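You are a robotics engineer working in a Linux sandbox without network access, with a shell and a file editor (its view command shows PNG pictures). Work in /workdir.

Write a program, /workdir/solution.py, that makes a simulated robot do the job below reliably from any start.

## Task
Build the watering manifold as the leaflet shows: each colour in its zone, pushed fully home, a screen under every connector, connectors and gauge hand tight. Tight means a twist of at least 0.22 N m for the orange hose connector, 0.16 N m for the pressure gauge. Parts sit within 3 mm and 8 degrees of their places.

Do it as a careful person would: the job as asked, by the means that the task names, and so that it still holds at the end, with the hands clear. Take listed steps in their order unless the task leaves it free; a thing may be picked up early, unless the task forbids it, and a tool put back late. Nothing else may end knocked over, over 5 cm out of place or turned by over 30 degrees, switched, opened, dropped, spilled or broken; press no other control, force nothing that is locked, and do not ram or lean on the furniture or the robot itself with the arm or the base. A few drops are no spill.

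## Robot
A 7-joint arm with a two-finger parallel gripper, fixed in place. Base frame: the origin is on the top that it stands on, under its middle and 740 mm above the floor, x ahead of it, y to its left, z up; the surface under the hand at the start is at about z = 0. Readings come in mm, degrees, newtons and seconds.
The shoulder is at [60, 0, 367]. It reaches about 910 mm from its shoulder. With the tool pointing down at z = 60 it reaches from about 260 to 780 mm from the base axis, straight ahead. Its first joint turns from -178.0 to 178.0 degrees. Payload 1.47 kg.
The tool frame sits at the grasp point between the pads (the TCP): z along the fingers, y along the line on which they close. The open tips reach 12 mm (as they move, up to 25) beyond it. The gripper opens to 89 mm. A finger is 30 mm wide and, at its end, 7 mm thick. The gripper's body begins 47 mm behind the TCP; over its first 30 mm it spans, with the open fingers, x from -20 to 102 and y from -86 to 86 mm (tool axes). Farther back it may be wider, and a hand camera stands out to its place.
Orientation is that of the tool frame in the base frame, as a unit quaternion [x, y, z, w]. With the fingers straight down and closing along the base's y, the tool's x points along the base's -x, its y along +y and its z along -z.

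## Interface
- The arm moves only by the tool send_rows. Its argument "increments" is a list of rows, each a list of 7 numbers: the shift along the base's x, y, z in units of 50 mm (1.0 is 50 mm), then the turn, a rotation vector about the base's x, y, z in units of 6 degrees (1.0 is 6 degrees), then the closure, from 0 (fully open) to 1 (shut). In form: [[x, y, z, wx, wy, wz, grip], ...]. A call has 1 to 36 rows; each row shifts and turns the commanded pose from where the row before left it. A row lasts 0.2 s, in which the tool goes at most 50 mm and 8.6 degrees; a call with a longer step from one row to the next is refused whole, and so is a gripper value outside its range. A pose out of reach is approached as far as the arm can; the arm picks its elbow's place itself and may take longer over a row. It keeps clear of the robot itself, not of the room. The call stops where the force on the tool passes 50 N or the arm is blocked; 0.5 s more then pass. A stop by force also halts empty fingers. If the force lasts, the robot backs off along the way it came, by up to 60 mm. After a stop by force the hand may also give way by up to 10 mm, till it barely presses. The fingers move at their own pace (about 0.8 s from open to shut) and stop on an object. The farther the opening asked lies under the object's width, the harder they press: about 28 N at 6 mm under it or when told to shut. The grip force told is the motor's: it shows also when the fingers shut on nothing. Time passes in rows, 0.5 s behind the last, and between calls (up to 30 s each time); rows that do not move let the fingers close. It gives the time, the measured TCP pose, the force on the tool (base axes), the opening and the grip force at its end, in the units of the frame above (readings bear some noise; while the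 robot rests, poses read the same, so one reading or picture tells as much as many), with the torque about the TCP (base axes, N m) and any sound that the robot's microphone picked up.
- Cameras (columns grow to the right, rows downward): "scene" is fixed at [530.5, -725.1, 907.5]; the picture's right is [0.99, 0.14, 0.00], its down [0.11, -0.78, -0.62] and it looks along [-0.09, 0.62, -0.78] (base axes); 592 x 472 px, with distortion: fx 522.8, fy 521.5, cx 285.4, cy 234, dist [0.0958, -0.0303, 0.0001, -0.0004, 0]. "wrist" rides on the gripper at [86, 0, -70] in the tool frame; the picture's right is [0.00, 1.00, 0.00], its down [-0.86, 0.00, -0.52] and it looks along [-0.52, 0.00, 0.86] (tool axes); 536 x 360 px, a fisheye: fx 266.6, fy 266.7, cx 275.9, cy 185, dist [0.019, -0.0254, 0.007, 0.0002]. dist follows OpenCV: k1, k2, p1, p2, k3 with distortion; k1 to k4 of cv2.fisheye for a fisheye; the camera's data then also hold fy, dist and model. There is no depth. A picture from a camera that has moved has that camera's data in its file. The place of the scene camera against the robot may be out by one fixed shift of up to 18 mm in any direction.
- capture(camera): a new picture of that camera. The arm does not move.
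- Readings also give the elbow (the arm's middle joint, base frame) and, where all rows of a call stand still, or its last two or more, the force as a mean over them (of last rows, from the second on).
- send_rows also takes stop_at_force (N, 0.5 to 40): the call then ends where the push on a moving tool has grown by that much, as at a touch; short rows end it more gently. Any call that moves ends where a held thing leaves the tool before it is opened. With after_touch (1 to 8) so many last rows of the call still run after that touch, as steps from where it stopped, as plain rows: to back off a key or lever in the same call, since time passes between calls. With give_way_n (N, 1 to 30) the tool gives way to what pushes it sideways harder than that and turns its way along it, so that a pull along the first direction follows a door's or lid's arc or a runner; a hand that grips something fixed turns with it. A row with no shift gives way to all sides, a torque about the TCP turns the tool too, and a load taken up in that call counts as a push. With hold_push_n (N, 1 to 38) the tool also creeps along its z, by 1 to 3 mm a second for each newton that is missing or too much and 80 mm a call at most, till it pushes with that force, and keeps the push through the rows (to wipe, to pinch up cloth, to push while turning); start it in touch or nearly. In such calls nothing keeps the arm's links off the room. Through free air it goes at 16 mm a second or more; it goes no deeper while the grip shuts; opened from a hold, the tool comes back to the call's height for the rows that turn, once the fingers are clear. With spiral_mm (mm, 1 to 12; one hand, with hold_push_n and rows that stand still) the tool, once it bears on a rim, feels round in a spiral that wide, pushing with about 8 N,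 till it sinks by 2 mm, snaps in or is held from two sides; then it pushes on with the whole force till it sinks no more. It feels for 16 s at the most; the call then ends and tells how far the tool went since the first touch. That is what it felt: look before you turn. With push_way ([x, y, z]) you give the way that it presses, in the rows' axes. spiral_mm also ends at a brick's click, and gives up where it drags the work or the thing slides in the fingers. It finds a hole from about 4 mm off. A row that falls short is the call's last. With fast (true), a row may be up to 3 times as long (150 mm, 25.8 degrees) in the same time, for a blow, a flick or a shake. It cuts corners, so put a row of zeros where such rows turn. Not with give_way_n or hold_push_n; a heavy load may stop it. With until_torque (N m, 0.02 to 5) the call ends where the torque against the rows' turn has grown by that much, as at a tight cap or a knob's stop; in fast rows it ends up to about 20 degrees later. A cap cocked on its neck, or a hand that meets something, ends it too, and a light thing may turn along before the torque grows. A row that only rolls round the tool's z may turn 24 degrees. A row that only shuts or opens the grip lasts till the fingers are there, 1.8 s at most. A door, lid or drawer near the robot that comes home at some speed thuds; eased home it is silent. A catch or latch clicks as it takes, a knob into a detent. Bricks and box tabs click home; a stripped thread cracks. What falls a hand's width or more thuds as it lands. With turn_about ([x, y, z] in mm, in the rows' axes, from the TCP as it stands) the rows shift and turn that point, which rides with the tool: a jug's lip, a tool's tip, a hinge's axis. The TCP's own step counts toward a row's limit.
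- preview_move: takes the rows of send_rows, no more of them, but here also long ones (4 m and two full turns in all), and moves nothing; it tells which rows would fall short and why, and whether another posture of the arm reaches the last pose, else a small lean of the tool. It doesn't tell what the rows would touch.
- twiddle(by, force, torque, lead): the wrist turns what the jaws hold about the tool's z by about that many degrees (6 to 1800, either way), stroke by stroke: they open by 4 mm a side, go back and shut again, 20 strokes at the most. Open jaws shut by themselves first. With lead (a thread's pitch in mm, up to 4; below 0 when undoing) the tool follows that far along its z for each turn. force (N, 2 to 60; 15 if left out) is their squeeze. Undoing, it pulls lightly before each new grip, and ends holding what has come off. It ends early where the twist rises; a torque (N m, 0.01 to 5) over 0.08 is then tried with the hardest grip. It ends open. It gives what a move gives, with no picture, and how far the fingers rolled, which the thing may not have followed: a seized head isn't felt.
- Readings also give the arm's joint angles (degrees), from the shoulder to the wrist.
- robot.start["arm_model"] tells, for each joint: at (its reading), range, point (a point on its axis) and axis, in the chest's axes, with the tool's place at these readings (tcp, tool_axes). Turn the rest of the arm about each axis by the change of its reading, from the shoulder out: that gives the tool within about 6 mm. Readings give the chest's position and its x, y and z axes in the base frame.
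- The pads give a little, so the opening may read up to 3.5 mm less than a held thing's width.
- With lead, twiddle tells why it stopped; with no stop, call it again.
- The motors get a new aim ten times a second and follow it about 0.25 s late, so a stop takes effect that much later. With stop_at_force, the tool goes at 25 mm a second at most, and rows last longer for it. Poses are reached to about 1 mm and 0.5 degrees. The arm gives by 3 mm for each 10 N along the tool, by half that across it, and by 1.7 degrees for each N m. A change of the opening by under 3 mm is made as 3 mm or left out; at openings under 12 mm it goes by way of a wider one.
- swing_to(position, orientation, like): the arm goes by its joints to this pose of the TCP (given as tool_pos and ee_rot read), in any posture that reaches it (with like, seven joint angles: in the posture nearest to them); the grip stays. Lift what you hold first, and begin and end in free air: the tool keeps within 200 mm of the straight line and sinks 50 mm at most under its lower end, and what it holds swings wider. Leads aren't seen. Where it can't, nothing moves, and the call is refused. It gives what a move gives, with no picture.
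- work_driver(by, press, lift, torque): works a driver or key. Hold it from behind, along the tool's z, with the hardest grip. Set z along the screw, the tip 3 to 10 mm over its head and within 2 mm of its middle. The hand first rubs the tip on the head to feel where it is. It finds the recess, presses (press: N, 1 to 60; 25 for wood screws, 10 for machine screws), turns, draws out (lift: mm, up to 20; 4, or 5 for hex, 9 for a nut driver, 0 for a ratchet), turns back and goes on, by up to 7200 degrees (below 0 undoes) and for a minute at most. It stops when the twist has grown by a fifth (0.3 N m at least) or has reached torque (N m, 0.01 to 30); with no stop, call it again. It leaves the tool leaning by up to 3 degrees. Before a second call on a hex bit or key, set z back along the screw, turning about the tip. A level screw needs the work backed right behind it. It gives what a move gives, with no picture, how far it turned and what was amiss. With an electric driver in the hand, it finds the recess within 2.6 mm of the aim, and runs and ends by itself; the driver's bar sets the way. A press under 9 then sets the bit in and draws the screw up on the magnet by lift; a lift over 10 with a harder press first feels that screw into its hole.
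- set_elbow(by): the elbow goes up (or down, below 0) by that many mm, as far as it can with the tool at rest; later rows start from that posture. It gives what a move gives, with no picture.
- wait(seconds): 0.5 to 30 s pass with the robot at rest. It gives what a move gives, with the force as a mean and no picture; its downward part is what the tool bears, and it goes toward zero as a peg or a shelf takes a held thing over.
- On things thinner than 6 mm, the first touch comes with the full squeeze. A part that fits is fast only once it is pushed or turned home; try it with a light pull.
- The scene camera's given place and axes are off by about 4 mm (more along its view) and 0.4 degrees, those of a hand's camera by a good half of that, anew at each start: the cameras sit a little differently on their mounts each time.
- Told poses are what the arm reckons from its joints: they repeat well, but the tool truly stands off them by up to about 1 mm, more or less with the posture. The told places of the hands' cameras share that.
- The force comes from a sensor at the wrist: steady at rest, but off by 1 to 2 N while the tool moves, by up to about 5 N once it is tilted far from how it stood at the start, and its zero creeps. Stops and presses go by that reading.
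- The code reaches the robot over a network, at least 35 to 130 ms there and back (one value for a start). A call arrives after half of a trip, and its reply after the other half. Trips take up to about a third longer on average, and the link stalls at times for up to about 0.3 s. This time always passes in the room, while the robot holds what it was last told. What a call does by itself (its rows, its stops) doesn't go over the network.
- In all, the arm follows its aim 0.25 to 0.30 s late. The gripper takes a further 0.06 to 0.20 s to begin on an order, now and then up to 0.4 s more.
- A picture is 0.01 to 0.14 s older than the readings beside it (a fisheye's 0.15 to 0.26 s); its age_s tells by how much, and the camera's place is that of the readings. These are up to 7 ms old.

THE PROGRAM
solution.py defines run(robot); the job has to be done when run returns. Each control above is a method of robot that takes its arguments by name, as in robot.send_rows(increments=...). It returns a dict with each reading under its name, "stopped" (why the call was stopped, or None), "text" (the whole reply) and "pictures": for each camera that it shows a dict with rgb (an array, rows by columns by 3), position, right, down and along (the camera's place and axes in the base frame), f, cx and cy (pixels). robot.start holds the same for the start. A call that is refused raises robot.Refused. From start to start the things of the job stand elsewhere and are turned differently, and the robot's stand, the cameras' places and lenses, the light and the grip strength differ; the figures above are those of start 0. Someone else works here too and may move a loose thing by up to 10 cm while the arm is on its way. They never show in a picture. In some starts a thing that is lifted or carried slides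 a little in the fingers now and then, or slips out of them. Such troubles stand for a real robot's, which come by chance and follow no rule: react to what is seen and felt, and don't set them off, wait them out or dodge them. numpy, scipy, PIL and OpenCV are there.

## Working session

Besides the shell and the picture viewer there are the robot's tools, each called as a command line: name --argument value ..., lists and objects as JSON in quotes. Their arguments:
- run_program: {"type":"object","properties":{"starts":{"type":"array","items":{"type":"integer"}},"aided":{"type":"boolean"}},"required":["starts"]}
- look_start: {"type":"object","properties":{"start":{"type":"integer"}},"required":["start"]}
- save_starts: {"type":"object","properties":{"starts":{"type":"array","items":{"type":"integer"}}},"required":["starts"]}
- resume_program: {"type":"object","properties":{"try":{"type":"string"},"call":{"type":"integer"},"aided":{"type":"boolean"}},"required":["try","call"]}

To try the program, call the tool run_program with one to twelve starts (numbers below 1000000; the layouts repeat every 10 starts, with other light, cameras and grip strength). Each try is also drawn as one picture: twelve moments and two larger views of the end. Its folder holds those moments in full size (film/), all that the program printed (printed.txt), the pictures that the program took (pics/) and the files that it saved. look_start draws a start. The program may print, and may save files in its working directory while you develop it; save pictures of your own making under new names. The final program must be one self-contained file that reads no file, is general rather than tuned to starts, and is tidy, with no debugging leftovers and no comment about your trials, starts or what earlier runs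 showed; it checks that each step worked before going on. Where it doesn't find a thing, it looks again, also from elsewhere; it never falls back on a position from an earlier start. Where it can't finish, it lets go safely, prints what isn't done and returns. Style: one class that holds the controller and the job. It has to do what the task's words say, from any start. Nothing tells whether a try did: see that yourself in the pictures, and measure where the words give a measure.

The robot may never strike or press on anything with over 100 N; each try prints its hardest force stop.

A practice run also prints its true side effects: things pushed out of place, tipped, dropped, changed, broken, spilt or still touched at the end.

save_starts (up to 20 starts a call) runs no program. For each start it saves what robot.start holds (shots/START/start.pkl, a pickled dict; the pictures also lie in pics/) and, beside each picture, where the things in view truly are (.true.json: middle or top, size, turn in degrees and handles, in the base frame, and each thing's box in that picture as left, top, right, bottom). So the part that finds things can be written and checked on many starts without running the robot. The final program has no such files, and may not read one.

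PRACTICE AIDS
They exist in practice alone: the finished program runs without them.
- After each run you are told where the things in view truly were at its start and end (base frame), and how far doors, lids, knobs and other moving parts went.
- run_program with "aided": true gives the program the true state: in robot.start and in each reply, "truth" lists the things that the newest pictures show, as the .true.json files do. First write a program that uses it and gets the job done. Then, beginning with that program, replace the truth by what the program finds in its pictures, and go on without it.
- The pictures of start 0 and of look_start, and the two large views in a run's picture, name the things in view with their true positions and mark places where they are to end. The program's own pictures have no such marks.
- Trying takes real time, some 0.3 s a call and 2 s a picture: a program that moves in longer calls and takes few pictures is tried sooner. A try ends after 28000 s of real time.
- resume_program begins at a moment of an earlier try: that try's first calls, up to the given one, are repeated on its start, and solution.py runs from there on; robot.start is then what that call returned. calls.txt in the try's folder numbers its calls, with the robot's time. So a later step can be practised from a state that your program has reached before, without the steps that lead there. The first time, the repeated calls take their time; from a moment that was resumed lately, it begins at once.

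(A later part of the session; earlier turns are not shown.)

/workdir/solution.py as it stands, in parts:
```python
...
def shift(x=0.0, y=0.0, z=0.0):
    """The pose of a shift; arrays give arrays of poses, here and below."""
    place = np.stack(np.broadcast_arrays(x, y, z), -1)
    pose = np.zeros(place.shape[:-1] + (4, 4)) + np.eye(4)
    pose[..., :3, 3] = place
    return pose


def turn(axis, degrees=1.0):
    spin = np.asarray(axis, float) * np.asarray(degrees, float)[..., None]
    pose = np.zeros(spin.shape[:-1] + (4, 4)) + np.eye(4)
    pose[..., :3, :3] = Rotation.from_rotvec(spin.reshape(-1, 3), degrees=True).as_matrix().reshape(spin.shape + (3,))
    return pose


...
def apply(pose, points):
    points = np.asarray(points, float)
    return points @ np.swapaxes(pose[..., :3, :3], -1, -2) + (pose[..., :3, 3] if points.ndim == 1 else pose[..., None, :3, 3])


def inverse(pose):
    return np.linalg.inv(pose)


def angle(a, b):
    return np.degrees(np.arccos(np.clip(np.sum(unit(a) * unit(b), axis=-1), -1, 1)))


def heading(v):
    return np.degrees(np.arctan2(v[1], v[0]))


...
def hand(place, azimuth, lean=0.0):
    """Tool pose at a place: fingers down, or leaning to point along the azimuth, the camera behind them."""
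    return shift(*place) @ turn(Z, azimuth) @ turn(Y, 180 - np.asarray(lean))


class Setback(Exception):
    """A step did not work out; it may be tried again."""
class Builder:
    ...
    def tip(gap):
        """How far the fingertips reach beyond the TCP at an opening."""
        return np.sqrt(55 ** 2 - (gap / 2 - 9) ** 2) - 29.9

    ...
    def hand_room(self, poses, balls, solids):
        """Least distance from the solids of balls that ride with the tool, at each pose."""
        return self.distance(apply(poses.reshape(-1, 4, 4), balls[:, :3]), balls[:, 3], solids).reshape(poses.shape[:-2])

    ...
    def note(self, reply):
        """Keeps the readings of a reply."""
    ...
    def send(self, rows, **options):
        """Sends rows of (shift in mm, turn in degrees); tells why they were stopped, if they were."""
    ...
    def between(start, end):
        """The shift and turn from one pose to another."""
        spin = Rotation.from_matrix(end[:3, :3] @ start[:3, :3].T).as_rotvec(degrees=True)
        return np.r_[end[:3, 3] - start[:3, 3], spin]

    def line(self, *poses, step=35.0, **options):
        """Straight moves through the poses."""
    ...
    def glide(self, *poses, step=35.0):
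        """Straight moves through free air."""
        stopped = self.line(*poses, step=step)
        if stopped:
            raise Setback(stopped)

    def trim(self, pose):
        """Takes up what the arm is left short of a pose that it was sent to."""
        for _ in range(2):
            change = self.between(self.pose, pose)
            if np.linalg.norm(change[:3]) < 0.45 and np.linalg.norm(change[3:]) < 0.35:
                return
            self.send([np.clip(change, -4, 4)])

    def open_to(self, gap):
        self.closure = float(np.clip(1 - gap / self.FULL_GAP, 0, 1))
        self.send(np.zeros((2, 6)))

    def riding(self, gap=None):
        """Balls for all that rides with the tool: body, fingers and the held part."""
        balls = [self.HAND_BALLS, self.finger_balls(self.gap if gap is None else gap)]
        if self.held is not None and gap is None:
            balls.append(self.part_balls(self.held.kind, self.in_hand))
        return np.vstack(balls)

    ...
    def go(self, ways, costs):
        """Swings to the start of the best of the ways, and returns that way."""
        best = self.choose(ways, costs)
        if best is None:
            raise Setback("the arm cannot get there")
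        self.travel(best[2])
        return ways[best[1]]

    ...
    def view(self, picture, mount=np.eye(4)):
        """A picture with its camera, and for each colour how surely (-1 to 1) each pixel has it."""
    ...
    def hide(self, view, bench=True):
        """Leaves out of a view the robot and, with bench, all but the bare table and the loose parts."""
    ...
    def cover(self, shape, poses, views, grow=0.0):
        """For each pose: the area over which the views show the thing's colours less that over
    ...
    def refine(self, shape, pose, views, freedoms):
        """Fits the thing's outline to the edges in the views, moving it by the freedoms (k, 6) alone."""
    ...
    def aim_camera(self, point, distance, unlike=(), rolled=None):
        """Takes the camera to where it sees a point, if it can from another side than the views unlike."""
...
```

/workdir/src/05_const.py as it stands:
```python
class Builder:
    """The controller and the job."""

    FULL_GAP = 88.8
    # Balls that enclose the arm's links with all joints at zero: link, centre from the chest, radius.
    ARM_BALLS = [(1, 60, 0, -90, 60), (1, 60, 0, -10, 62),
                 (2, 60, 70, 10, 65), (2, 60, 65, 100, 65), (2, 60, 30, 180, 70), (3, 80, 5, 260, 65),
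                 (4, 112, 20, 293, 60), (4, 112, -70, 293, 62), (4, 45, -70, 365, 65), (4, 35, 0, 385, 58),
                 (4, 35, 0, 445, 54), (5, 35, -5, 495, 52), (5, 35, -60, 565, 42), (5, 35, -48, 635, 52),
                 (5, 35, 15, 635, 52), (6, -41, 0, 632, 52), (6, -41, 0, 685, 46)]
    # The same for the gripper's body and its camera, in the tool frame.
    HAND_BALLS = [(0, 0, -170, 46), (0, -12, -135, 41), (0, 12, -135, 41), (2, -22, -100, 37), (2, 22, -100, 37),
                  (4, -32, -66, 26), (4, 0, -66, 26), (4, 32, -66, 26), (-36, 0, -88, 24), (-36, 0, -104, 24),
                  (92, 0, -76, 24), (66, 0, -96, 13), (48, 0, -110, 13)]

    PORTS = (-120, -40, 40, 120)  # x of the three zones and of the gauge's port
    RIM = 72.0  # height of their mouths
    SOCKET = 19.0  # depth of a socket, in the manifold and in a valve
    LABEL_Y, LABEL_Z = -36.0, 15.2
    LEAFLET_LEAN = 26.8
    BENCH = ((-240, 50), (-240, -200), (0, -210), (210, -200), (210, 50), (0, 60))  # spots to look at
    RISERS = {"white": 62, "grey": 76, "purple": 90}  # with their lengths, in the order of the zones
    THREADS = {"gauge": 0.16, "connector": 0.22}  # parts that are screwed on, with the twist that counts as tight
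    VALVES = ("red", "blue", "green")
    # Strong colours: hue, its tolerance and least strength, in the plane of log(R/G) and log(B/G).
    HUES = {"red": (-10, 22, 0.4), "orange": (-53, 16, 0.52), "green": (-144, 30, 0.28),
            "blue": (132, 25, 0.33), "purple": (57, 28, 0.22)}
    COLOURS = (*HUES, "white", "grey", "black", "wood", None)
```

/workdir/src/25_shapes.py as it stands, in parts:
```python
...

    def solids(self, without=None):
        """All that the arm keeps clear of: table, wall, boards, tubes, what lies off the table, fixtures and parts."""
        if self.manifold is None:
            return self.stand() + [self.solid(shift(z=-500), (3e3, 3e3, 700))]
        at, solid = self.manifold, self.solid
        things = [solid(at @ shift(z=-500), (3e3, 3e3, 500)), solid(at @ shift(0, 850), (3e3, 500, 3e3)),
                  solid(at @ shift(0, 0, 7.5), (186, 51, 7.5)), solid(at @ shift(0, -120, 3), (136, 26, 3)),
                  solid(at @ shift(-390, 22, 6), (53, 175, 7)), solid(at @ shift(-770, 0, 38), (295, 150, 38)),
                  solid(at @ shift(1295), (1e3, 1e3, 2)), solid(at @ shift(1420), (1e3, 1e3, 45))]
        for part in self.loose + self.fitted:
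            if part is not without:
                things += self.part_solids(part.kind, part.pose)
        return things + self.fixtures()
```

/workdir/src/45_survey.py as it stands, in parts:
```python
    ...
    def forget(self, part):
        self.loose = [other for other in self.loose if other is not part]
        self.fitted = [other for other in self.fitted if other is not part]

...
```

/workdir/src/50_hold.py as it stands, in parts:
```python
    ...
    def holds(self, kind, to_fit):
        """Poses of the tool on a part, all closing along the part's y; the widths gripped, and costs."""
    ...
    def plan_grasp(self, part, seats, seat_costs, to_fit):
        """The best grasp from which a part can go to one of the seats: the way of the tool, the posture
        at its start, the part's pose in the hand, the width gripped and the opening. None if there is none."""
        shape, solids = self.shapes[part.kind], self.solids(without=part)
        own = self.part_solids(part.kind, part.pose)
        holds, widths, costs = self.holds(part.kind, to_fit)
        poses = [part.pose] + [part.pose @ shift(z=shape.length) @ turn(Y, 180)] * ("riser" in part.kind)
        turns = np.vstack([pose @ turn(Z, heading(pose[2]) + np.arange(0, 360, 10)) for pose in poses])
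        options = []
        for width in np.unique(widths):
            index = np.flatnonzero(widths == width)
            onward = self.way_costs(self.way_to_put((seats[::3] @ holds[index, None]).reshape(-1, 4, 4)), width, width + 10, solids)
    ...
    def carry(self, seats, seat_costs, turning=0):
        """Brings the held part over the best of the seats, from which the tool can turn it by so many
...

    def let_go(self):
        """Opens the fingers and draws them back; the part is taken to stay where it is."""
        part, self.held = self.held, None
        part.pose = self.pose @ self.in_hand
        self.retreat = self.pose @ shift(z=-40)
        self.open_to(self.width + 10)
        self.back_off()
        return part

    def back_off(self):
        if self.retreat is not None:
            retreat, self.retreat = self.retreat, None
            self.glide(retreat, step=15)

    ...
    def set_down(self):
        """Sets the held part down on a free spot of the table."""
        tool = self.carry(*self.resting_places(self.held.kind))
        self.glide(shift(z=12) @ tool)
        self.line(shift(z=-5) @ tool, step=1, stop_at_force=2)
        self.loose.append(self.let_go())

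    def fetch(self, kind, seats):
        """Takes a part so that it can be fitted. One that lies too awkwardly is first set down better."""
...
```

```bash
cd /workdir/runs && for r in 016 018 ; do echo "== $r"; awk '/^def run\(robot\)/{p=1} p' $r*/solution.py | cut -c1-240; cut -c1-190 $r*/printed.txt | tail -30; done; echo; cut -c1-150 017*/printed.txt | head -36
```

```text
== 016
def run(robot):
    b=Builder(robot,shift(460,63,-2)@turn(Z,180))
    b.extra.append(b.solid(shift(500,63,100),(0,0,28),14))
    b.extra.append(b.solid(shift(580,63,110),(0,0,50),20))
    b.glide(shift(z=-40)@b.aim); b.open_to(0)
    for lim in (0.2,0.25,0.3,0.35,0.4,0.5):
        b.send([[0,0,0,0,0,-1]]*3); b.show('back')
        b.send([[0,0,0,0,0,1]]*14,until_torque=lim); b.show('turn %.2f'%lim); print(b.reply['stopped']); b.truth('red shut')
    u=tr(b,'red shut'); b.glide(b.aim@turn(Z,-(180-u['yaw'])))
    b.open_to(50); b.glide(shift(z=40)@b.aim); b.truth('red shut')
    g,u=hover(b,'filter screen',lambda t:[hand([*t['centre'][:2],-2+b.tip(25)+9],a) for a in range(0,360,45)],near=np.array([570,243]),opening=45)
    b.glide(g); b.trim(g); b.open_to(0); b.show('shut'); b.glide(shift(z=60)@g); tr(b,'filter screen',np.array([570,243]))
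    T=[hand([580,63,161-15+b.tip(25)+9],a) for a in range(0,360,45)]
    i=b.go([[shift(z=z)@t for z in (40,10,0)] for t in T]); t=T[i]
    b.glide(shift(z=17)@t); b.trim(shift(z=17)@t); tr(b,'filter screen',np.array([580,63])); robot.capture(camera='wrist')
    b.line(shift(z=-5)@t,step=1,stop_at_force=2); b.show('touch %.1f'%(b.pose[2,3]-t[2,3])); tr(b,'filter screen',np.array([580,63]))
    b.open_to(45); b.glide(shift(z=30)@b.aim); tr(b,'filter screen',np.array([580,63]))
None
   truth red shut-off valve [586.0, 66.0, 127.0] 122.0 1 [94.0, 161.0]
back t 222.6 [579.7, 63.0, 174.0] F [-0.3, -0.5, 0.0] T [0.05, -0.04, 0.19] gap 25.6 27.6 [] 
turn 0.30 t 226.4 [579.9, 62.8, 174.0] F [-0.7, -0.4, -0.1] T [0.1, -0.08, -0.19] gap 25.6 27.9 [] 
None
   truth red shut-off valve [585.0, 67.0, 127.0] 133.0 1 [94.0, 161.0]
back t 227.6 [579.9, 62.9, 174.0] F [-0.8, -0.2, -0.1] T [0.04, -0.1, 0.18] gap 25.6 28.0 [] 
turn 0.35 t 231.4 [580.0, 63.0, 174.0] F [-0.6, -0.2, -0.4] T [0.08, -0.07, -0.17] gap 25.6 27.0 [] 
None
   truth red shut-off valve [584.0, 68.0, 127.0] 144.0 0 [94.0, 161.0]
back t 232.7 [579.7, 62.9, 174.0] F [0.7, 0.6, -0.3] T [0.08, -0.16, 0.21] gap 25.6 28.3 [] 
turn 0.40 t 237.3 [579.9, 62.9, 174.0] F [-0.9, -0.2, 0.0] T [0.07, -0.11, -0.2] gap 25.6 28.1 [] 
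None
   truth red shut-off valve [583.0, 69.0, 127.0] 155.0 1 [94.0, 161.0]
back t 238.5 [579.9, 63.1, 174.0] F [-0.7, -0.6, -0.3] T [0.08, -0.09, 0.18] gap 25.6 27.5 [] 
turn 0.50 t 241.9 [579.7, 62.8, 174.1] F [-0.7, -0.2, -0.2] T [0.11, -0.08, -0.2] gap 25.6 28.2 [] 
None
   truth red shut-off valve [582.0, 69.0, 127.0] 166.0 1 [94.0, 161.0]
   truth {'name': 'red shut-off valve', 'centre': [582.0, 69.0, 127.0], 'size': [39.0, 53.0, 66.0], 'yaw': 166.0, 'tilt': 1, 'foot_top_z': [94.0, 161.0]}
   truth red shut-off valve [580.0, 69.0, 127.0] -180.0 1 [94.0, 161.0]
   truth {'name': 'filter screen', 'centre': [570.0, 243.0, 7.0], 'size': [25.0, 25.0, 18.0], 'yaw': 10.0, 'tilt': 0, 'foot_top_z': [-2.0, 16.0]}
go 0.2 6 [ 19.  37.   7. 105.  -7.  38. -60.] err [-1. -0.  1.  0. -1. -0.  1.]
   truth {'name': 'filter screen', 'centre': [570.0, 243.0, 7.0], 'size': [25.0, 25.0, 18.0], 'yaw': 10.0, 'tilt': 0, 'foot_top_z': [-2.0, 16.0]}
shut t 258.6 [569.4, 243.3, 31.6] F [-0.9, -0.6, 0.4] T [0.08, -0.08, 0.0] gap 11.2 27.7 [] 
   truth {'name': 'filter screen', 'centre': [570.0, 242.0, 68.0], 'size': [25.0, 25.0, 18.0], 'yaw': 10.0, 'tilt': 1, 'foot_top_z': [59.0, 77.0]}
go 0.2 5 [  8.  17.  -1. 113.   0.  49. -38.] err [-1. -0.  1.  0. -0. -0.  0.]
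   truth {'name': 'filter screen', 'centre': [579.0, 63.0, 172.0], 'size': [25.0, 25.0, 18.0], 'yaw': -35.0, 'tilt': 1, 'foot_top_z': [163.0, 181.0]}
touch 5.2 t 268.1 [580.1, 63.7, 185.2] F [-0.7, -0.6, 0.2] T [0.09, -0.08, 0.01] gap 11.2 28.0 [] STOP
   truth {'name': 'filter screen', 'centre': [580.0, 63.0, 161.0], 'size': [25.0, 25.0, 18.0], 'yaw': -35.0, 'tilt': 1, 'foot_top_z': [152.0, 170.0]}
   truth {'name': 'filter screen', 'centre': [580.0, 63.0, 154.0], 'size': [25.0, 25.0, 18.0], 'yaw': -35.0, 'tilt': 1, 'foot_top_z': [145.0, 163.0]}
== 018
def run(robot):
    b=Builder(robot,shift(460,63,-2)@turn(Z,180))
    print(b.low,b.high)
    b.glide(hand([580,63,177],heading(-b.pose[:3,0]))@turn(Z,-100))
    for push in (0,15,30):
      for lim in ((0.16,0.19,0.22,0.25,0.28) if push==0 else (0.22,0.28,0.34,0.4)):
        b.open_to(0); o=dict(hold_push_n=push) if push else {}
        if push: b.send(np.zeros((8,6)),**o)
        t0=b.reply['torque'][2]; h0=heading(b.pose[:3,0])
        b.send([[0,0,0,0,0,-1.5]]*14,until_torque=lim,**o)
        print('push',push,'lim',lim,'t0',t0,'T',b.reply['torque'],'F',b.force,'rolled %.1f'%(heading(b.pose[:3,0])-h0),str(b.reply['stopped'])[:40]); yaws(b,'conn','valve','riser')
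        b.send([[0,0,push*.4,0,0,0]]); b.open_to(45); b.glide(hand([580,63,177],h0+180))
[-175. -116. -175.   -3. -175.  -95. -175.] [175. 118. 175. 181. 175. 178. 175.]
push 0 lim 0.16 t0 0.01 T [0.05, -0.13, -0.14] F [-1.1 -0.2 -0.4] rolled -0.9 stopped in row 3: the torque grew by the
       [('conn', -121.0, 150.0, 2), ('valve', -24.0, 94.0, 2), ('riser', 89.0, 51.0, 0)]
push 0 lim 0.19 t0 0.01 T [0.08, -0.11, -0.16] F [-1.  -0.4 -0.3] rolled -1.4 stopped in row 3: the torque grew by the
       [('conn', -122.0, 150.0, 2), ('valve', -26.0, 94.0, 2), ('riser', 89.0, 51.0, 0)]
push 0 lim 0.22 t0 0.01 T [0.08, -0.14, 0.17] F [-1.2 -0.4 -0.2] rolled -20.6 None
       [('conn', -143.0, 150.0, 1), ('valve', -46.0, 94.0, 1), ('riser', 89.0, 51.0, 0)]
push 0 lim 0.25 t0 0.0 T [0.02, -0.1, 0.19] F [-0.9 -0.4 -0.6] rolled -20.7 None
       [('conn', -163.0, 150.0, 1), ('valve', -66.0, 94.0, 1), ('riser', 89.0, 51.0, 0)]
push 0 lim 0.28 t0 0.01 T [-0.01, -0.16, 0.19] F [-0.9 -0.7 -0.3] rolled -20.6 None
       [('conn', 176.0, 150.0, 1), ('valve', -86.0, 94.0, 1), ('riser', 89.0, 51.0, 0)]
push 15 lim 0.22 t0 -0.01 T [0.08, -0.15, -0.15] F [-1.1 -0.3  0.3] rolled -1.1 stopped in row 3: the torque grew by the
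       [('conn', 176.0, 150.0, 1), ('valve', -87.0, 94.0, 1), ('riser', 89.0, 51.0, 0)]
push 15 lim 0.28 t0 -0.01 T [0.06, -0.1, -0.13] F [-1.2 -0.2  0.3] rolled -1.6 stopped in row 3: the torque grew by the
       [('conn', 174.0, 150.0, 1), ('valve', -88.0, 94.0, 1), ('riser', 89.0, 51.0, 0)]
push 15 lim 0.34 t0 -0.03 T [0.02, 0.1, 0.21] F [-5.8 -0.2 15. ] rolled -20.4 None
       [('conn', 165.0, 150.0, 2), ('valve', -97.0, 94.0, 2), ('riser', 89.0, 51.0, 0)]
push 15 lim 0.4 t0 0.0 T [-0.01, -0.13, 0.25] F [-4.8 -2.2 15. ] rolled -20.3 None
       [('conn', 151.0, 150.0, 1), ('valve', -110.0, 94.0, 1), ('riser', 89.0, 51.0, 0)]
push 30 lim 0.22 t0 -0.01 T [0.06, -0.16, -0.09] F [-1.7 -1.3  0.2] rolled -0.5 stopped in row 2: the torque grew by the
       [('conn', 150.0, 150.0, 1), ('valve', -111.0, 94.0, 1), ('riser', 89.0, 51.0, 0)]
push 30 lim 0.28 t0 -0.03 T [0.1, -0.17, -0.07] F [-2.5  0.   0.7] rolled -4.5 stopped in row 5: the torque grew by the
       [('conn', 148.0, 150.0, 1), ('valve', -113.0, 94.0, 1), ('riser', 89.0, 51.0, 0)]
push 30 lim 0.34 t0 0.0 T [0.12, -0.14, -0.09] F [-2.4 -0.8  0.7] rolled -4.8 stopped in row 5: the torque grew by the
       [('conn', 146.0, 150.0, 2), ('valve', -115.0, 94.0, 2), ('riser', 89.0, 51.0, 0)]
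push 30 lim 0.4 t0 -0.01 T [0.16, 0.23, 0.28] F [-10.5  -0.9  29.3] rolled -20.4 None
       [('conn', 127.0, 150.0, 1), ('valve', -134.0, 94.0, 1), ('riser', 89.0, 51.0, 0)]

   truth {'name': 'orange hose connector', 'centre': [459.0, 296.0, 18.0], 'size': [35.0, 35.0, 40.0], 'yaw': 144.0, 'tilt': 0, 'foot_top_z': [-2.0, 3
go 0.2 6 [ 33.  28.   4. 122.  -3.  30. -51.] err [ 1.  0. -1. -0.  1.  0. -1.]
   truth {'name': 'orange hose connector', 'centre': [459.0, 296.0, 18.0], 'size': [35.0, 35.0, 40.0], 'yaw': 144.0, 'tilt': 0, 'foot_top_z': [-2.0, 3
shut t 283.7 [458.2, 295.9, 25.6] F [-0.8, -0.4, 0.0] T [0.07, -0.1, 0.0] gap 34.4 28.1 [] 
   truth {'name': 'orange hose connector', 'centre': [459.0, 296.0, 98.0], 'size': [35.0, 35.0, 40.0], 'yaw': 143.0, 'tilt': 0, 'foot_top_z': [78.0, 1
go 0.2 5 [  7.  17.   0. 113.  -0.  51. -38.] err [ 1.  0. -1. -0.  0.  0. -0.]
   truth {'name': 'orange hose connector', 'centre': [580.0, 62.0, 187.0], 'size': [35.0, 35.0, 40.0], 'yaw': 97.0, 'tilt': 1, 'foot_top_z': [167.0, 2
touch -1.9 t 294.2 [580.7, 62.8, 186.5] F [-1.3, -0.6, 0.1] T [0.08, -0.11, 0.0] gap 34.4 28.1 [] STOP
   truth {'name': 'orange hose connector', 'centre': [581.0, 63.0, 179.0], 'size': [35.0, 35.0, 40.0], 'yaw': 97.0, 'tilt': 0, 'foot_top_z': [159.0, 1
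turn -4.6 t 297.8 [580.3, 62.7, 183.8] F [-3.1, -0.2, 4.7] T [-0.14, 0.08, 0.03] gap 34.4 28.1 [] 
   truth {'name': 'orange hose connector', 'centre': [581.0, 62.0, 176.0], 'size': [35.0, 35.0, 40.0], 'yaw': -4.0, 'tilt': 1, 'foot_top_z': [156.0, 1
   truth red shut-off valve [580.0, 69.0, 127.0] -180.0 1 [94.0, 161.0]
26.5
tool_pos: [579.8, 64.0, 181.3]
ee_rot: [0.886, -0.464, -0.002, 0.003]
contact_force: [-0.9, -0.5, -0.2]
mean force: [-1.03, -0.45, -0.21]
torque: [0.06, -0.13, 0.0]
finger_gap: 51.1
grasp_force: 0.0
joint angles: [21.0, 22.0, -14.9, 114.5, 7.7, 44.8, 57.0]
elbow: [211.0, 43.9, 620.1]
chest position: [0.1, 0.1, 367.1]
chest axes: [[1.0, 0.0, 0.0], [0.0, 1.0, 0.0], [0.0, 0.0, 1.0]]
fingers rolled: 360.0
strokes: 4
tw -7.1 t 326.5 [579.8, 64.0, 181.3] F [-0.9, -0.5, -0.2] T [0.06, -0.13, 0.0] gap 51.1 0.0 [('fingers rolled', 360.0), ('strokes', 4)] 
   truth {'name': 'orange hose connector', 'centre': [580.0, 63.0, 174.0], 'size': [35.0, 35.0, 40.0], 'yaw': -4.0, 'tilt': 0, 'foot_top_z': [154.0, 1
   truth red shut-off valve [580.0, 70.0, 127.0] 180.0 0 [94.0, 160.0]
   truth white riser [580.0, 63.0, 82.0] 89.0 0 [51.0, 113.0]
55.7
tool_pos: [579.9, 63.6, 179.0]
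ee_rot: [0.886, -0.464, -0.005, 0.003]
contact_force: [-0.9, -0.4, -0.3]
mean force: [-0.82, -0.38, -0.38]
torque: [0.07, -0.12, 0.0]
```

```bash
cd /workdir/runs && awk '/^def run\(robot\)/{p=1} p' 017*/solution.py | cut -c1-240; cut -c1-260 017*/printed.txt | tail -84 | grep -v -E '^(tool_pos|ee_rot|contact_f|mean f|torque|finger_gap|grasp_f|joint a|elbow|chest)'; awk '/^def run\(robot\)/{p=1} p' 019*/solution.py | cut -c1-240; cut -c1-200 019*/printed.txt | head -30
```

```text
def run(robot):
    b=Builder(robot,shift(460,63,-2)@turn(Z,180))
    b.extra.append(b.solid(shift(500,63,100),(0,0,28),14))
    b.extra.append(b.solid(shift(580,63,110),(0,0,53),20))
    g,u=hover(b,'connector',lambda t:[hand([*t['centre'][:2],-2+b.tip(35)+3],a) for a in range(0,360,45)],near=np.array([459,296]),opening=55)
    b.glide(g); b.trim(g); b.open_to(0); b.show('shut'); b.glide(shift(z=80)@g); tr(b,'connector',np.array([459,296]))
    b.in_hand=inverse(g)@shift(*g[:2,3],-2); b.held=P
    T=[hand([580,63,161+b.tip(35)+3],a) for a in range(0,360,45)]
    i=b.go([[shift(z=z)@t for z in (40,10,-10)]+[t@turn(Z,a) for a in range(20,121,20)] for t in T]); t=T[i]
    b.glide(shift(z=6)@t); b.trim(shift(z=6)@t); tr(b,'connector',np.array([580,63]))
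    b.line(shift(z=-15)@t,step=1,stop_at_force=3); b.show('touch %.1f'%(b.pose[2,3]-t[2,3])); tr(b,'connector',np.array([580,63]))
    b.send([[0]*6]*3+[[0,0,0,0,0,-10]]*10,hold_push_n=6,until_torque=0.15); b.show('turn %.1f'%(b.pose[2,3]-t[2,3])); tr(b,'connector',np.array([580,63])); b.truth('red shut')
    for k in range(6):
        r=b.note(robot.twiddle(by=360,force=20,torque=0.3,lead=2)); print(r['text'][-420:]); b.show('tw %.1f'%(b.pose[2,3]-t[2,3])); tr(b,'connector',np.array([580,63])); b.truth('red shut'); b.truth('white riser')
fingers rolled: 360.0
strokes: 4
tw -9.4 t 355.7 [579.9, 63.6, 179.0] F [-0.9, -0.4, -0.3] T [0.07, -0.12, 0.0] gap 51.1 0.0 [('fingers rolled', 360.0), ('strokes', 4)] 
   truth {'name': 'orange hose connector', 'centre': [580.0, 63.0, 172.0], 'size': [35.0, 35.0, 40.0], 'yaw': -4.0, 'tilt': 0, 'foot_top_z': [152.0, 192.0]}
   truth red shut-off valve [580.0, 70.0, 127.0] 180.0 0 [94.0, 160.0]
   truth white riser [580.0, 63.0, 82.0] 89.0 0 [51.0, 113.0]
.3
fingers rolled: 360.0
strokes: 4
tw -11.0 t 385.3 [580.2, 64.1, 177.4] F [-1.1, -0.1, -0.2] T [0.03, -0.15, -0.01] gap 51.1 0.0 [('fingers rolled', 360.0), ('strokes', 4)] 
   truth {'name': 'orange hose connector', 'centre': [581.0, 63.0, 170.0], 'size': [35.0, 35.0, 40.0], 'yaw': -4.0, 'tilt': 1, 'foot_top_z': [150.0, 191.0]}
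   truth red shut-off valve [587.0, 63.0, 127.0] 88.0 1 [94.0, 161.0]
   truth white riser [580.0, 63.0, 82.0] 89.0 0 [51.0, 113.0]
 429.0
fingers rolled: 360.0
strokes: 6
tw -11.4 t 429.0 [580.3, 62.3, 177.0] F [-1.0, -0.3, -0.3] T [0.04, -0.13, 0.0] gap 51.1 0.1 [('fingers rolled', 360.0), ('strokes', 6)] 
   truth {'name': 'orange hose connector', 'centre': [580.0, 62.0, 170.0], 'size': [35.0, 35.0, 40.0], 'yaw': -43.0, 'tilt': 0, 'foot_top_z': [150.0, 190.0]}
   truth red shut-off valve [585.0, 58.0, 127.0] 50.0 0 [94.0, 160.0]
   truth white riser [580.0, 63.0, 82.0] 89.0 0 [51.0, 113.0]
1.9
fingers rolled: 360.0
strokes: 6
tw -11.4 t 471.9 [580.0, 62.3, 177.0] F [-1.1, -0.6, -0.3] T [0.09, -0.15, 0.01] gap 51.6 0.0 [('fingers rolled', 360.0), ('strokes', 6)] 
   truth {'name': 'orange hose connector', 'centre': [580.0, 63.0, 170.0], 'size': [35.0, 35.0, 40.0], 'yaw': -82.0, 'tilt': 0, 'foot_top_z': [150.0, 190.0]}
   truth red shut-off valve [582.0, 56.0, 127.0] 12.0 0 [94.0, 160.0]
   truth white riser [580.0, 63.0, 82.0] 89.0 0 [51.0, 113.0]
15.6
fingers rolled: 360.0
strokes: 6
tw -11.1 t 515.6 [580.2, 62.4, 177.3] F [-0.7, -0.5, -0.5] T [0.08, -0.08, 0.0] gap 51.6 0.1 [('fingers rolled', 360.0), ('strokes', 6)] 
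   truth {'name': 'orange hose connector', 'centre': [580.0, 62.0, 170.0], 'size': [35.0, 35.0, 40.0], 'yaw': -121.0, 'tilt': 1, 'foot_top_z': [150.0, 190.0]}
   truth red shut-off valve [577.0, 57.0, 127.0] -26.0 1 [94.0, 161.0]
   truth white riser [580.0, 63.0, 82.0] 89.0 0 [51.0, 113.0]
def run(robot):
    b=Builder(robot,shift(460,63,-2)@turn(Z,180))
    print(b.joints)
    t=hand([580,63,179],heading(-b.pose[:3,0]))
    b.glide(t@turn(Z,-190)@turn(Z,95), t@turn(Z,-190)); b.trim(t@turn(Z,-190)); print(b.joints)
    b.open_to(0)
    tot=0
    for d in [40,40,40,40,20,20,10,10,10,10]+[5]*4+[2]*12:
        n=int(d/10)+1
        b.send([[0,0,-2.2*d/360/n,0,0,-d/n]]*n); tot+=d
        print(tot,'Tz',b.reply['torque'][2],'Fz',b.force[2],end=''); yaws(b,'conn','valve')
[ 21.8  22.3 -15.5 114.5   7.2  44.6  57.6]
[  -8.5   22.6   16.5  114.5   -9.1   44.5 -121.2]
40 Tz 0.01 Fz -0.1       [('conn', -42.0, 151.0, 0), ('valve', 180.0, 94.0, 0)]
80 Tz 0.04 Fz -0.2       [('conn', -82.0, 151.0, 0), ('valve', 180.0, 94.0, 0)]
120 Tz 0.01 Fz -0.2       [('conn', -122.0, 151.0, 0), ('valve', 180.0, 94.0, 0)]
160 Tz 0.0 Fz -0.1       [('conn', -162.0, 151.0, 0), ('valve', 180.0, 94.0, 0)]
180 Tz 0.01 Fz -0.2       [('conn', 178.0, 151.0, 0), ('valve', 180.0, 94.0, 0)]
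200 Tz 0.05 Fz -0.2       [('conn', 158.0, 151.0, 0), ('valve', 179.0, 94.0, 0)]
210 Tz 0.04 Fz -0.1       [('conn', 148.0, 151.0, 0), ('valve', 179.0, 94.0, 0)]
220 Tz 0.02 Fz -0.3       [('conn', 138.0, 150.0, 0), ('valve', 179.0, 94.0, 0)]
230 Tz 0.04 Fz -0.1       [('conn', 128.0, 150.0, 0), ('valve', 179.0, 94.0, 0)]
240 Tz 0.01 Fz -0.3       [('conn', 118.0, 150.0, 0), ('valve', 179.0, 94.0, 0)]
245 Tz 0.02 Fz -0.1       [('conn', 113.0, 150.0, 0), ('valve', 179.0, 94.0, 0)]
250 Tz 0.03 Fz -0.2       [('conn', 108.0, 150.0, 0), ('valve', 179.0, 94.0, 0)]
255 Tz 0.03 Fz -0.2       [('conn', 103.0, 150.0, 0), ('valve', 179.0, 94.0, 0)]
260 Tz 0.07 Fz -0.3       [('conn', 98.0, 150.0, 0), ('valve', 179.0, 94.0, 0)]
262 Tz 0.1 Fz -0.2       [('conn', 96.0, 150.0, 0), ('valve', 179.0, 94.0, 0)]
264 Tz 0.16 Fz -0.3       [('conn', 94.0, 150.0, 0), ('valve', 179.0, 94.0, 0)]
266 Tz 0.15 Fz 0.0       [('conn', 92.0, 150.0, 0), ('valve', 177.0, 94.0, 0)]
268 Tz 0.15 Fz -0.2       [('conn', 90.0, 151.0, 0), ('valve', 175.0, 95.0, 0)]
270 Tz 0.12 Fz -0.1       [('conn', 88.0, 151.0, 0), ('valve', 173.0, 95.0, 0)]
272 Tz 0.18 Fz -0.2       [('conn', 86.0, 151.0, 0), ('valve', 171.0, 95.0, 0)]
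274 Tz 0.14 Fz -0.3       [('conn', 85.0, 151.0, 0), ('valve', 170.0, 95.0, 0)]
276 Tz 0.14 Fz -0.2       [('conn', 82.0, 151.0, 0), ('valve', 168.0, 95.0, 0)]
278 Tz 0.12 Fz -0.3       [('conn', 80.0, 151.0, 0), ('valve', 166.0, 95.0, 0)]
280 Tz 0.15 Fz -0.4       [('conn', 78.0, 151.0, 0), ('valve', 164.0, 95.0, 0)]
282 Tz 0.16 Fz -0.3       [('conn', 76.0, 151.0, 0), ('valve', 162.0, 95.0, 0)]
284 Tz 0.16 Fz -0.2       [('conn', 74.0, 151.0, 0), ('valve', 160.0, 95.0, 0)]
```

```bash
cd /workdir && cat > src/60_fit.py <<'E'
    # ---------------------------------------------------------------- fitting

    def stack(self, port):
        """The parts at a port, from below."""
        return [part for part in self.fitted if part.port == port]

    def mouth(self, port):
        """The frame on top of what there is at a port, with x to the labels."""
        stack = self.stack(port)
        height = apply(inverse(self.manifold) @ stack[-1].pose, self.shapes[stack[-1].kind].length * Z)[2] if stack else self.RIM
        return self.manifold @ shift(self.PORTS[port], 0, height) @ turn(Z, -90)

    def bring(self, kind, port):
        """Fetches a part and leaves it in the mouth of its port; a threaded one with its thread caught."""
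        mouth, fit = self.mouth(port), self.FITS[kind.split()[-1]]
        turns = np.arange(-180, 180, 15)
        seats = mouth @ shift(z=-fit.held) @ turn(Z, turns)
        self.fetch(kind, seats)
        tool = self.carry(seats, np.abs(turns) / 150 * ("valve" in kind), 240 * (kind in self.THREADS))
        self.retreat, over = shift(z=45) @ tool, shift(z=fit.held + 4) @ tool
        self.glide(over, step=15)
        self.trim(over)
        self.heard, unloaded = "", self.force[2]

        def depth():
            return mouth[2, 3] - (self.pose @ self.in_hand)[2, 3]

        self.line(shift(z=-4) @ tool, step=1, stop_at_force=3)
        if depth() < fit.least:
            self.send(np.zeros((3, 6)), hold_push_n=9, spiral_mm=4, push_way=[0, 0, -1])
            self.relieve(unloaded)
        if depth() < fit.least - 1:
            raise Setback(f"the {kind} does not go into its place")
        if kind in self.THREADS:
            axis = (self.pose @ self.in_hand)[:3, 3] - self.pose[:3, 3]
            self.screw(min(260, self.spare_roll()), turn_about=axis.tolist(), until_torque=0.15)
            if not self.holds_fast(unloaded):
                raise Setback(f"the thread of the {kind} has not caught")
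        part = self.held
        part.port, part.home = port, mouth @ shift(z=-fit.home)
        self.let_go(self.fitted)
        return part

    def relieve(self, unloaded):
        """Rises till the tool barely presses."""
        for _ in range(4):
            if self.force[2] - unloaded > 2:
                self.send([[0, 0, 0.25 * (self.force[2] - unloaded), 0, 0, 0], [0] * 6, [0] * 6])

    def holds_fast(self, unloaded):
        """Whether the held part bears a light pull."""
        self.relieve(unloaded)
        for _ in range(8):
            self.send([[0, 0, 0.7, 0, 0, 0], [0] * 6, [0] * 6])
            if self.force[2] < unloaded - 2.5:
                return True
        return False

    def from_above(self, part, height, gap, headings, turning=0):
        """Brings the fingertips straight over a height on a fitted part, ready to turn it by so many
        degrees (clockwise). Returns the tool's pose at that height."""
        self.open_to(gap)
        tools = part.home @ hand((0, 0, height + self.tip(gap)), headings)
        rise = self.shapes[self.stack(part.port)[-1].kind].length + self.stack(part.port)[-1].home[2, 3] - part.home[2, 3] - height + 25
        ways = np.stack([shift(z=rise) @ tools] + [tools @ turn(Z, a) for a in np.linspace(0, turning, 1 + int(abs(turning) + 19) // 20)], 1)
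        room = self.hand_room(ways, self.riding(gap), self.solids(*self.stack(part.port))).min(1)
        way = self.go(ways, np.where(room > 2, np.maximum(0, 12 - room) / 2, np.inf))
        self.trim(way[0])
        self.retreat = way[0]
        return way[1]

    def feel(self, tool):
        """Lowers the tool to about a pose till it touches: how far above the pose that is."""
        if not self.line(shift(z=7) @ tool, step=3, stop_at_force=4):
            self.line(shift(z=-6) @ tool, step=0.8, stop_at_force=3)
        return self.pose[2, 3] - tool[2, 3]

    def press(self, part, force, snap=False):
        """Presses straight on a fitted part with the shut fingers; tells how far it then stands above its home."""
        tool = self.from_above(part, self.shapes[part.kind].length, 0, np.arange(0, 360, 30))
        above = self.feel(tool)
        if above > -1.5 - 2 * snap:
            self.send(np.zeros((12, 6)), hold_push_n=force, give_way_n=1)
            for _ in range(4):
                if snap and "snap" not in self.heard and self.force[2] < 44:
                    self.send([[0, 0, -1, 0, 0, 0], [0] * 6, [0] * 6])
            self.glide(shift(z=force / 3 + 6) @ self.aim, step=6)
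            self.trim(shift(z=self.pose[2, 3] - tool[2, 3]) @ tool)
            above = self.feel(tool)
        self.back_off()
        return above

    def push_home(self, part):
        """Pushes a riser or a valve home, or a screen onto its seat, and checks its height."""
        snap = part.kind != "screen"
        above = self.press(part, 38 if snap else 5, snap)
        if above < (-3.5 if snap else -1.3):
            self.forget(part)
            raise Setback(f"the {part.kind} is not in its place")
        if above > (2.8 if "snap" in self.heard else 1.3):
            raise Setback(f"the {part.kind} stands {above:.1f} mm proud")
        part.pose = shift(z=above) @ part.home @ turn(Z, heading((inverse(part.home) @ part.pose)[:, 0]))

    def spare_roll(self):
        return self.high[6] - 15 - self.joints[6]

    def screw(self, degrees, push=5, **options):
        """Turns the tool clockwise, pushing lightly; tells how far it has turned."""
        before, rows = heading(self.pose[:, 0]), int(degrees / 8) + 1
        self.send([[0] * 6] * 2 + [[0, 0, 0, 0, 0, -degrees / rows]] * rows, hold_push_n=push, **options)
        return (before - heading(self.pose[:, 0]) + 20) % 360 - 20

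    def clasp(self, part, tool, width):
        """Shuts the fingers on a fitted part."""
        if self.line(tool, step=5, stop_at_force=5):
            raise Setback(f"the fingers met something on their way to the {part.kind}")
        self.trim(tool)
        self.open_to(0)
        if abs(self.gap - width) > 4:
            raise Setback(f"the fingers did not shut on the {part.kind} as they should")

    def screw_home(self, part):
        """Runs a threaded part down, stroke by stroke, and tightens it."""
        low, _, radius = self.shapes[part.kind].grips[0]
        tool = self.from_above(part, low + 4.5, 2 * radius + 12, np.arange(0, 360, 15), 240)
        turned, seated = 0, False
        while True:
            self.clasp(part, shift(*tool[:3, 3]) @ hand((0, 0, 0), heading(-self.pose[:, 0])), 2 * radius)
            if seated:
                break
            turned += self.screw(min(250, self.spare_roll() - 12), until_torque=0.12) + self.screw(10)
            seated = self.twist > 0.11 or turned > 360 * self.THREADS[part.kind].turns
            self.open_to(2 * radius + 12)
            rows = int((self.joints[6] + (60 if seated else 130)) / 20)
            self.send([[0, 0, 0, 0, 0, 20]] * max(rows, 0))
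        twist = self.tighten(self.THREADS[part.kind].tight + 0.07)
        self.open_to(2 * radius + 12)
        self.back_off()
        if twist < self.THREADS[part.kind].tight + 0.035:
            raise Setback(f"the {part.kind} has taken a twist of only {twist:.2f} N m")
        part.pose = part.home

    def tighten(self, wanted):
        """Turns on in small steps up to a twist, and tells the twist reached. A valve turns along in its
        socket before that, unless it is braced: so the hand presses down, and aside while the twist stays level."""
        aside, most = np.zeros(3), 0.0
        for _ in range(int(min(100, self.spare_roll()) / 4)):
            self.send([[0, 0, 0, 0, 0, -2]] * 2 + [[0] * 6], hold_push_n=14)
            level, most = self.twist < most + 0.03, max(most, self.twist)
            if most >= wanted or "crack" in self.heard:
                break
            if level and np.hypot(*self.force[:2]) < 18 and np.linalg.norm(aside) < 16:
                aside += 2 * self.pose[:3, 1]
                self.send([[*2 * self.pose[:3, 1], 0, 0, 0]], hold_push_n=14)
        self.send([[*(4 * Z - aside) / 3, 0, 0, 0]] * 3)
        return most

    def measure_handle(self, valve):
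        """By how many degrees a fitted valve's handle is turned from its place, anticlockwise."""
        shape, views = self.shapes[valve.kind], []
        for _ in range(2):
            views.append(self.hide(self.aim_camera(apply(valve.home, (10, 0, 60)), 190, views), bench=False))
        poses = valve.home @ turn(Z, np.arange(0, 360, 3))
        pose = self.refine(shape, poses[np.argmax(self.cover(shape, poses, views)[0])], views, np.diag([1.5, 1.5, 1, 0.5, 0.5, 5]))
        off = heading((inverse(valve.home) @ pose)[:, 0])
        valve.pose = shift(z=valve.pose[2, 3] - valve.home[2, 3]) @ valve.home @ turn(Z, off)
        return off

    def align(self, valve):
        """Turns a fitted valve, by its body, till the handle points to the labels."""
        _, high, radius = self.shapes[valve.kind].grips[1]
        for _ in range(4):
            off = self.measure_handle(valve)
            if abs(off) < 3.5:
                return
            tool = self.from_above(valve, high - 11, 2 * radius + 9, off + np.array([-25, 0, 25, 155, 180, 205]), off)
            self.clasp(valve, tool, 2 * radius)
            self.line(tool @ turn(Z, off + 0.5 * np.sign(off)), step=6)
            valve.pose = valve.pose @ turn(Z, -off)
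            self.open_to(2 * radius + 9)
            self.retreat = shift(z=self.retreat[2, 3] - tool[2, 3]) @ self.aim
            self.back_off()
        raise Setback(f"the handle of the {valve.kind} stays turned")

E
cat > src/70_job.py <<'E'
    # ---------------------------------------------------------------- the job

    def steps(self):
        """The leaflet's steps in their order, as the kind of part and its port."""
        rounds = [c + " riser" for c in self.RISERS], [c + " valve" for c in self.VALVES], ["screen"] * 3, ["connector"] * 3
        return [("gauge", 3)] + [(kind, port) for kinds in rounds for port, kind in enumerate(kinds)]

    def recover(self):
        """After a setback: lets go of what is fitted, draws the hand back and sets down what it holds."""
        if self.held is None and self.closure == 1 and self.gap > 4:
            self.open_to(self.gap + 10)
        self.back_off()
        if self.held is not None:
            self.set_down()

    def persist(self, action, *arguments, attempts=6):
        """Does something, and begins it again after each setback."""
        for attempt in range(attempts):
            try:
                self.recover()
                return action(*arguments)
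            except (Setback, self.robot.Refused) as setback:
                print(f"Setback: {setback}")
        raise Setback("it has gone wrong too often")

    def fit(self, kind, port):
        """One step of the leaflet, taken up from where it stands."""
        stack = self.stack(port)
        part = stack[-1] if stack and stack[-1].kind == kind else self.bring(kind, port)
        if kind not in self.THREADS:
            return self.push_home(part)
        if part.pose is not part.home:
            self.screw_home(part)
        if kind == "connector":
            self.align(self.stack(port)[1])
        above = self.press(part, 25 if kind == "connector" else 4)
        if abs(above) > 2.5:
            raise Setback(f"the {kind} stands {above:.1f} mm off its height")

    def build(self):
        to_do = self.steps()
        try:
            self.persist(self.survey, attempts=3)
            while to_do:
                self.persist(self.fit, *to_do[0])
                to_do.pop(0)
        except Setback as setback:
            print(f"Giving up: {setback}")
        try:
            self.persist(self.withdraw, attempts=3)
        except Setback:
            self.open_to(self.FULL_GAP)
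        print("Not done: " + ", ".join(f"{kind} at port {port + 1}" for kind, port in to_do) if to_do else "The manifold is built.")

    def withdraw(self):
        if self.manifold is not None:
            self.aim_camera(apply(self.manifold, (0, -80, 100)), 380)


def run(robot):
    Builder(robot).build()
E
python3 - <<'E'
p='src/05_const.py'; s=open(p).read()
s=s.replace('''    SOCKET = 19.0  # depth of a socket, in the manifold and in a valve\n''','')
s=s.replace('''    THREADS = {"gauge": 0.16, "connector": 0.22}  # parts that are screwed on, with the twist that counts as tight
''','''    # How far each part goes into what is under it: when home, while in the fingers, and at the least before it is let go or turned.
    FITS = {"riser": SimpleNamespace(home=19, held=17, least=11), "valve": SimpleNamespace(home=19, held=15, least=10),
            "screen": SimpleNamespace(home=15.8, held=8, least=5), "connector": SimpleNamespace(home=12.7, held=10, least=3),
            "gauge": SimpleNamespace(home=10.5, held=8, least=1.2)}
    # The parts that are screwed on: the twist that counts as tight, and the most turns that it can take to seat them.
    THREADS = {"gauge": SimpleNamespace(tight=0.16, turns=7), "connector": SimpleNamespace(tight=0.22, turns=4)}
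''')
open(p,'w').write(s)
p='src/25_shapes.py'; s=open(p).read()
s=s.replace("def solids(self, without=None):","def solids(self, *without):").replace("            if part is not without:\n","            if not any(part is other for other in without):\n")
s=s.rstrip('\n')+'\n\n'
open(p,'w').write(s)
p='src/50_hold.py'; s=open(p).read()
s=s.replace("self.solids(without=part)","self.solids(part)")
s=s.replace('''    def let_go(self):
        """Opens the fingers and draws them back; the part is taken to stay where it is."""
        part, self.held = self.held, None
        part.pose = self.pose @ self.in_hand
        self.retreat = self.pose @ shift(z=-40)
        self.open_to(self.width + 10)
        self.back_off()
        return part
''','''    def let_go(self, among):
        """Opens the fingers and draws them back; the part stays where it is, among the loose or the fitted ones."""
        among.append(self.held)
        self.held.pose, self.held = self.pose @ self.in_hand, None
        self.retreat = self.pose @ shift(z=-40)
        self.open_to(self.width + 10)
        self.back_off()
''').replace("self.loose.append(self.let_go())","self.let_go(self.loose)")
open(p,'w').write(s)
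E
cat > dev/x_log.py <<'E'

# ---- dev logging
import pickle, time, traceback, functools
np.set_printoptions(precision=1, suppress=True, linewidth=200)
NAMES={'filter screen':'screen','orange hose connector':'connector','pressure gauge':'gauge','red shut-off valve':'red valve','blue shut-off valve':'blue valve','green shut-off valve':'green valve'}
def run(robot):
    import builtins
    b = Builder(robot); rec = []; F = open('log.txt', 'w'); depth = [0]; calls = [0]; out = builtins.print
    def L(*a):
        out('%4d %6.1f' % (calls[0], b.reply['clock']), '  ' * depth[0], *a, file=F); F.flush()
    def P(*a):
        L('!!', *a); out(calls[0], *a)
    globals()['print'] = P
    for name in ('send_rows', 'swing_to', 'wait', 'capture', 'twiddle'):
        def wrapped(f=getattr(robot, name), name=name, **k):
            calls[0] += 1; r = f(**k)
            if name == 'send_rows' and (len(k) > 1 or r['stopped']) or r.get('heard') or r.get('stopped'):
                L('.', name[:4], {a: v for a, v in k.items() if a not in ('increments', 'position', 'like', 'orientation', 'turn_about')}, r['tool_pos'], 'F', r['contact_force'], 'T', r['torque'], 'gap', r['finger_gap'], 'j7', r['joint angles'][6], r.get('heard') or '', str(r['stopped'] or '')[:70])
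            return r
        setattr(robot, name, wrapped)
    truth = {}
    def look():
        b.note(robot.wait(seconds=0.5)); r = robot.capture(camera="wrist")
        v = b.view(r["pictures"]["wrist"], b.mount); v.tool, v.gap, v.joints = b.pose, b.gap, b.joints
        rec.append(dict(pic=r["pictures"]["wrist"], tool=b.pose, gap=b.gap, joints=b.joints, truth=r.get("truth"), call=calls[0], M=b.manifold, mount=b.mount, leaflet=b.leaflet,
                        held=b.held and (b.held.kind, b.in_hand), loose=[(p.kind, p.pose) for p in b.loose], fitted=[(p.kind, p.pose) for p in b.fitted]))
        truth['now'] = r.get('truth') or []
        return v
    b.look = look
    def against(kind, pose):
        c = apply(pose, ((7 if 'valve' in kind else 0), 0, b.shapes[kind].length / 2))
        T = [t for t in truth.get('now', []) if NAMES.get(t['name'], t['name']) == kind]
        s = '%s M%s tilt %.0f' % (kind, apply(inverse(b.manifold), c), angle(pose[:3, 2], Z))
        if T:
            t = min(T, key=lambda t: np.linalg.norm(t['centre'] - c)); s += ' err %s truetilt %s yaw %s' % (c - t['centre'], t['tilt'], t['yaw'])
        return s
    def trace(name, after=None):
        f = getattr(b, name)
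        def g(*a, **k):
            L(name, *[x if isinstance(x, (str, int, float)) else getattr(x, 'kind', '') for x in a]); depth[0] += 1
            try:
                r = f(*a, **k)
                if after: L('->', after(r, *a))
                return r
            finally: depth[0] -= 1
        setattr(b, name, g)
    def plan(r, part, *a):
        if not r: return None
        way, q, ih, w, op = r; h = inverse(ih)
        return 'lean %d b%d s%d w%d+%d room %.1f q %s' % (angle(way[2, :3, 2], -Z), angle(h[:3, 2], -Z), apply(h, (0, 0, b.tip(w)))[2], w, op - w, b.hand_room(way[:3], b.riding(op), b.solids(part)).min(), q.round())
    val = lambda r, *a: r
    for name in ('fit', 'hunt', 'set_down', 'bring', 'screw_home', 'align', 'let_go', 'carry', 'drag'):
        if hasattr(b, name): trace(name)
    for name in ('press', 'feel', 'tighten', 'holds_fast', 'measure_handle'): trace(name, val)
    trace('survey', lambda r: '%s %s\n' % (b.between(np.eye(4), b.manifold), b.between(np.eye(4), b.mount)) + ' '.join('%s:%.2f' % (p.kind, p.likeness) for p in b.loose))
    trace('examine', lambda r, *a: against(r.kind, r.pose))
    trace('plan_grasp', plan)
    trace('grasp', lambda r, *a: 'gap %.1f' % b.gap)
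    f0 = b.see_held
    def see_held():
        h = b.in_hand; f0(); L('see_held', b.between(h, b.in_hand), against(b.held.kind, b.pose @ b.in_hand))
    b.see_held = see_held
    t0 = time.process_time()
    try: b.build()
    except Exception: L(traceback.format_exc()); out(traceback.format_exc()[-600:])
    finally:
        pickle.dump(dict(start=robot.start, rec=rec), open('rec.pkl', 'wb'))
        out('calls', calls[0], 'clock', b.reply['clock'], 'cpu %.0f' % (time.process_time() - t0))
E
cat > dev/mk.sh <<'E'
#!/bin/bash
cd /workdir; cat src/*.py $@ > solution.py; python3 -m py_compile solution.py && python3 -m pyflakes solution.py 2>/dev/null | head; wc -l solution.py
E
chmod +x dev/mk.sh; dev/mk.sh dev/x_log.py; grep -h -o "heard[^)]*)" runs/01*/printed.txt | sort | uniq -c
```

```text
1513 solution.py
      3 heard', 'snap')
```

```bash
cd /workdir && wc -l src/*.py solution.py && grep -n "without=\|SOCKET" src/*.py; tail -5 src/50_hold.py
```

```text
    79 src/00_head.py
    33 src/05_const.py
    14 src/08_init.py
   128 src/10_arm.py
   205 src/20_move.py
   106 src/25_shapes.py
   204 src/30_see.py
    93 src/40_find.py
   143 src/45_survey.py
   195 src/50_hold.py
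   184 src/60_fit.py
    61 src/70_job.py
  1513 solution.py
  2958 total
                break
            self.grasp(part, plan)
            self.set_down()
        raise Setback(f"there is no way to take the {kind}")
```

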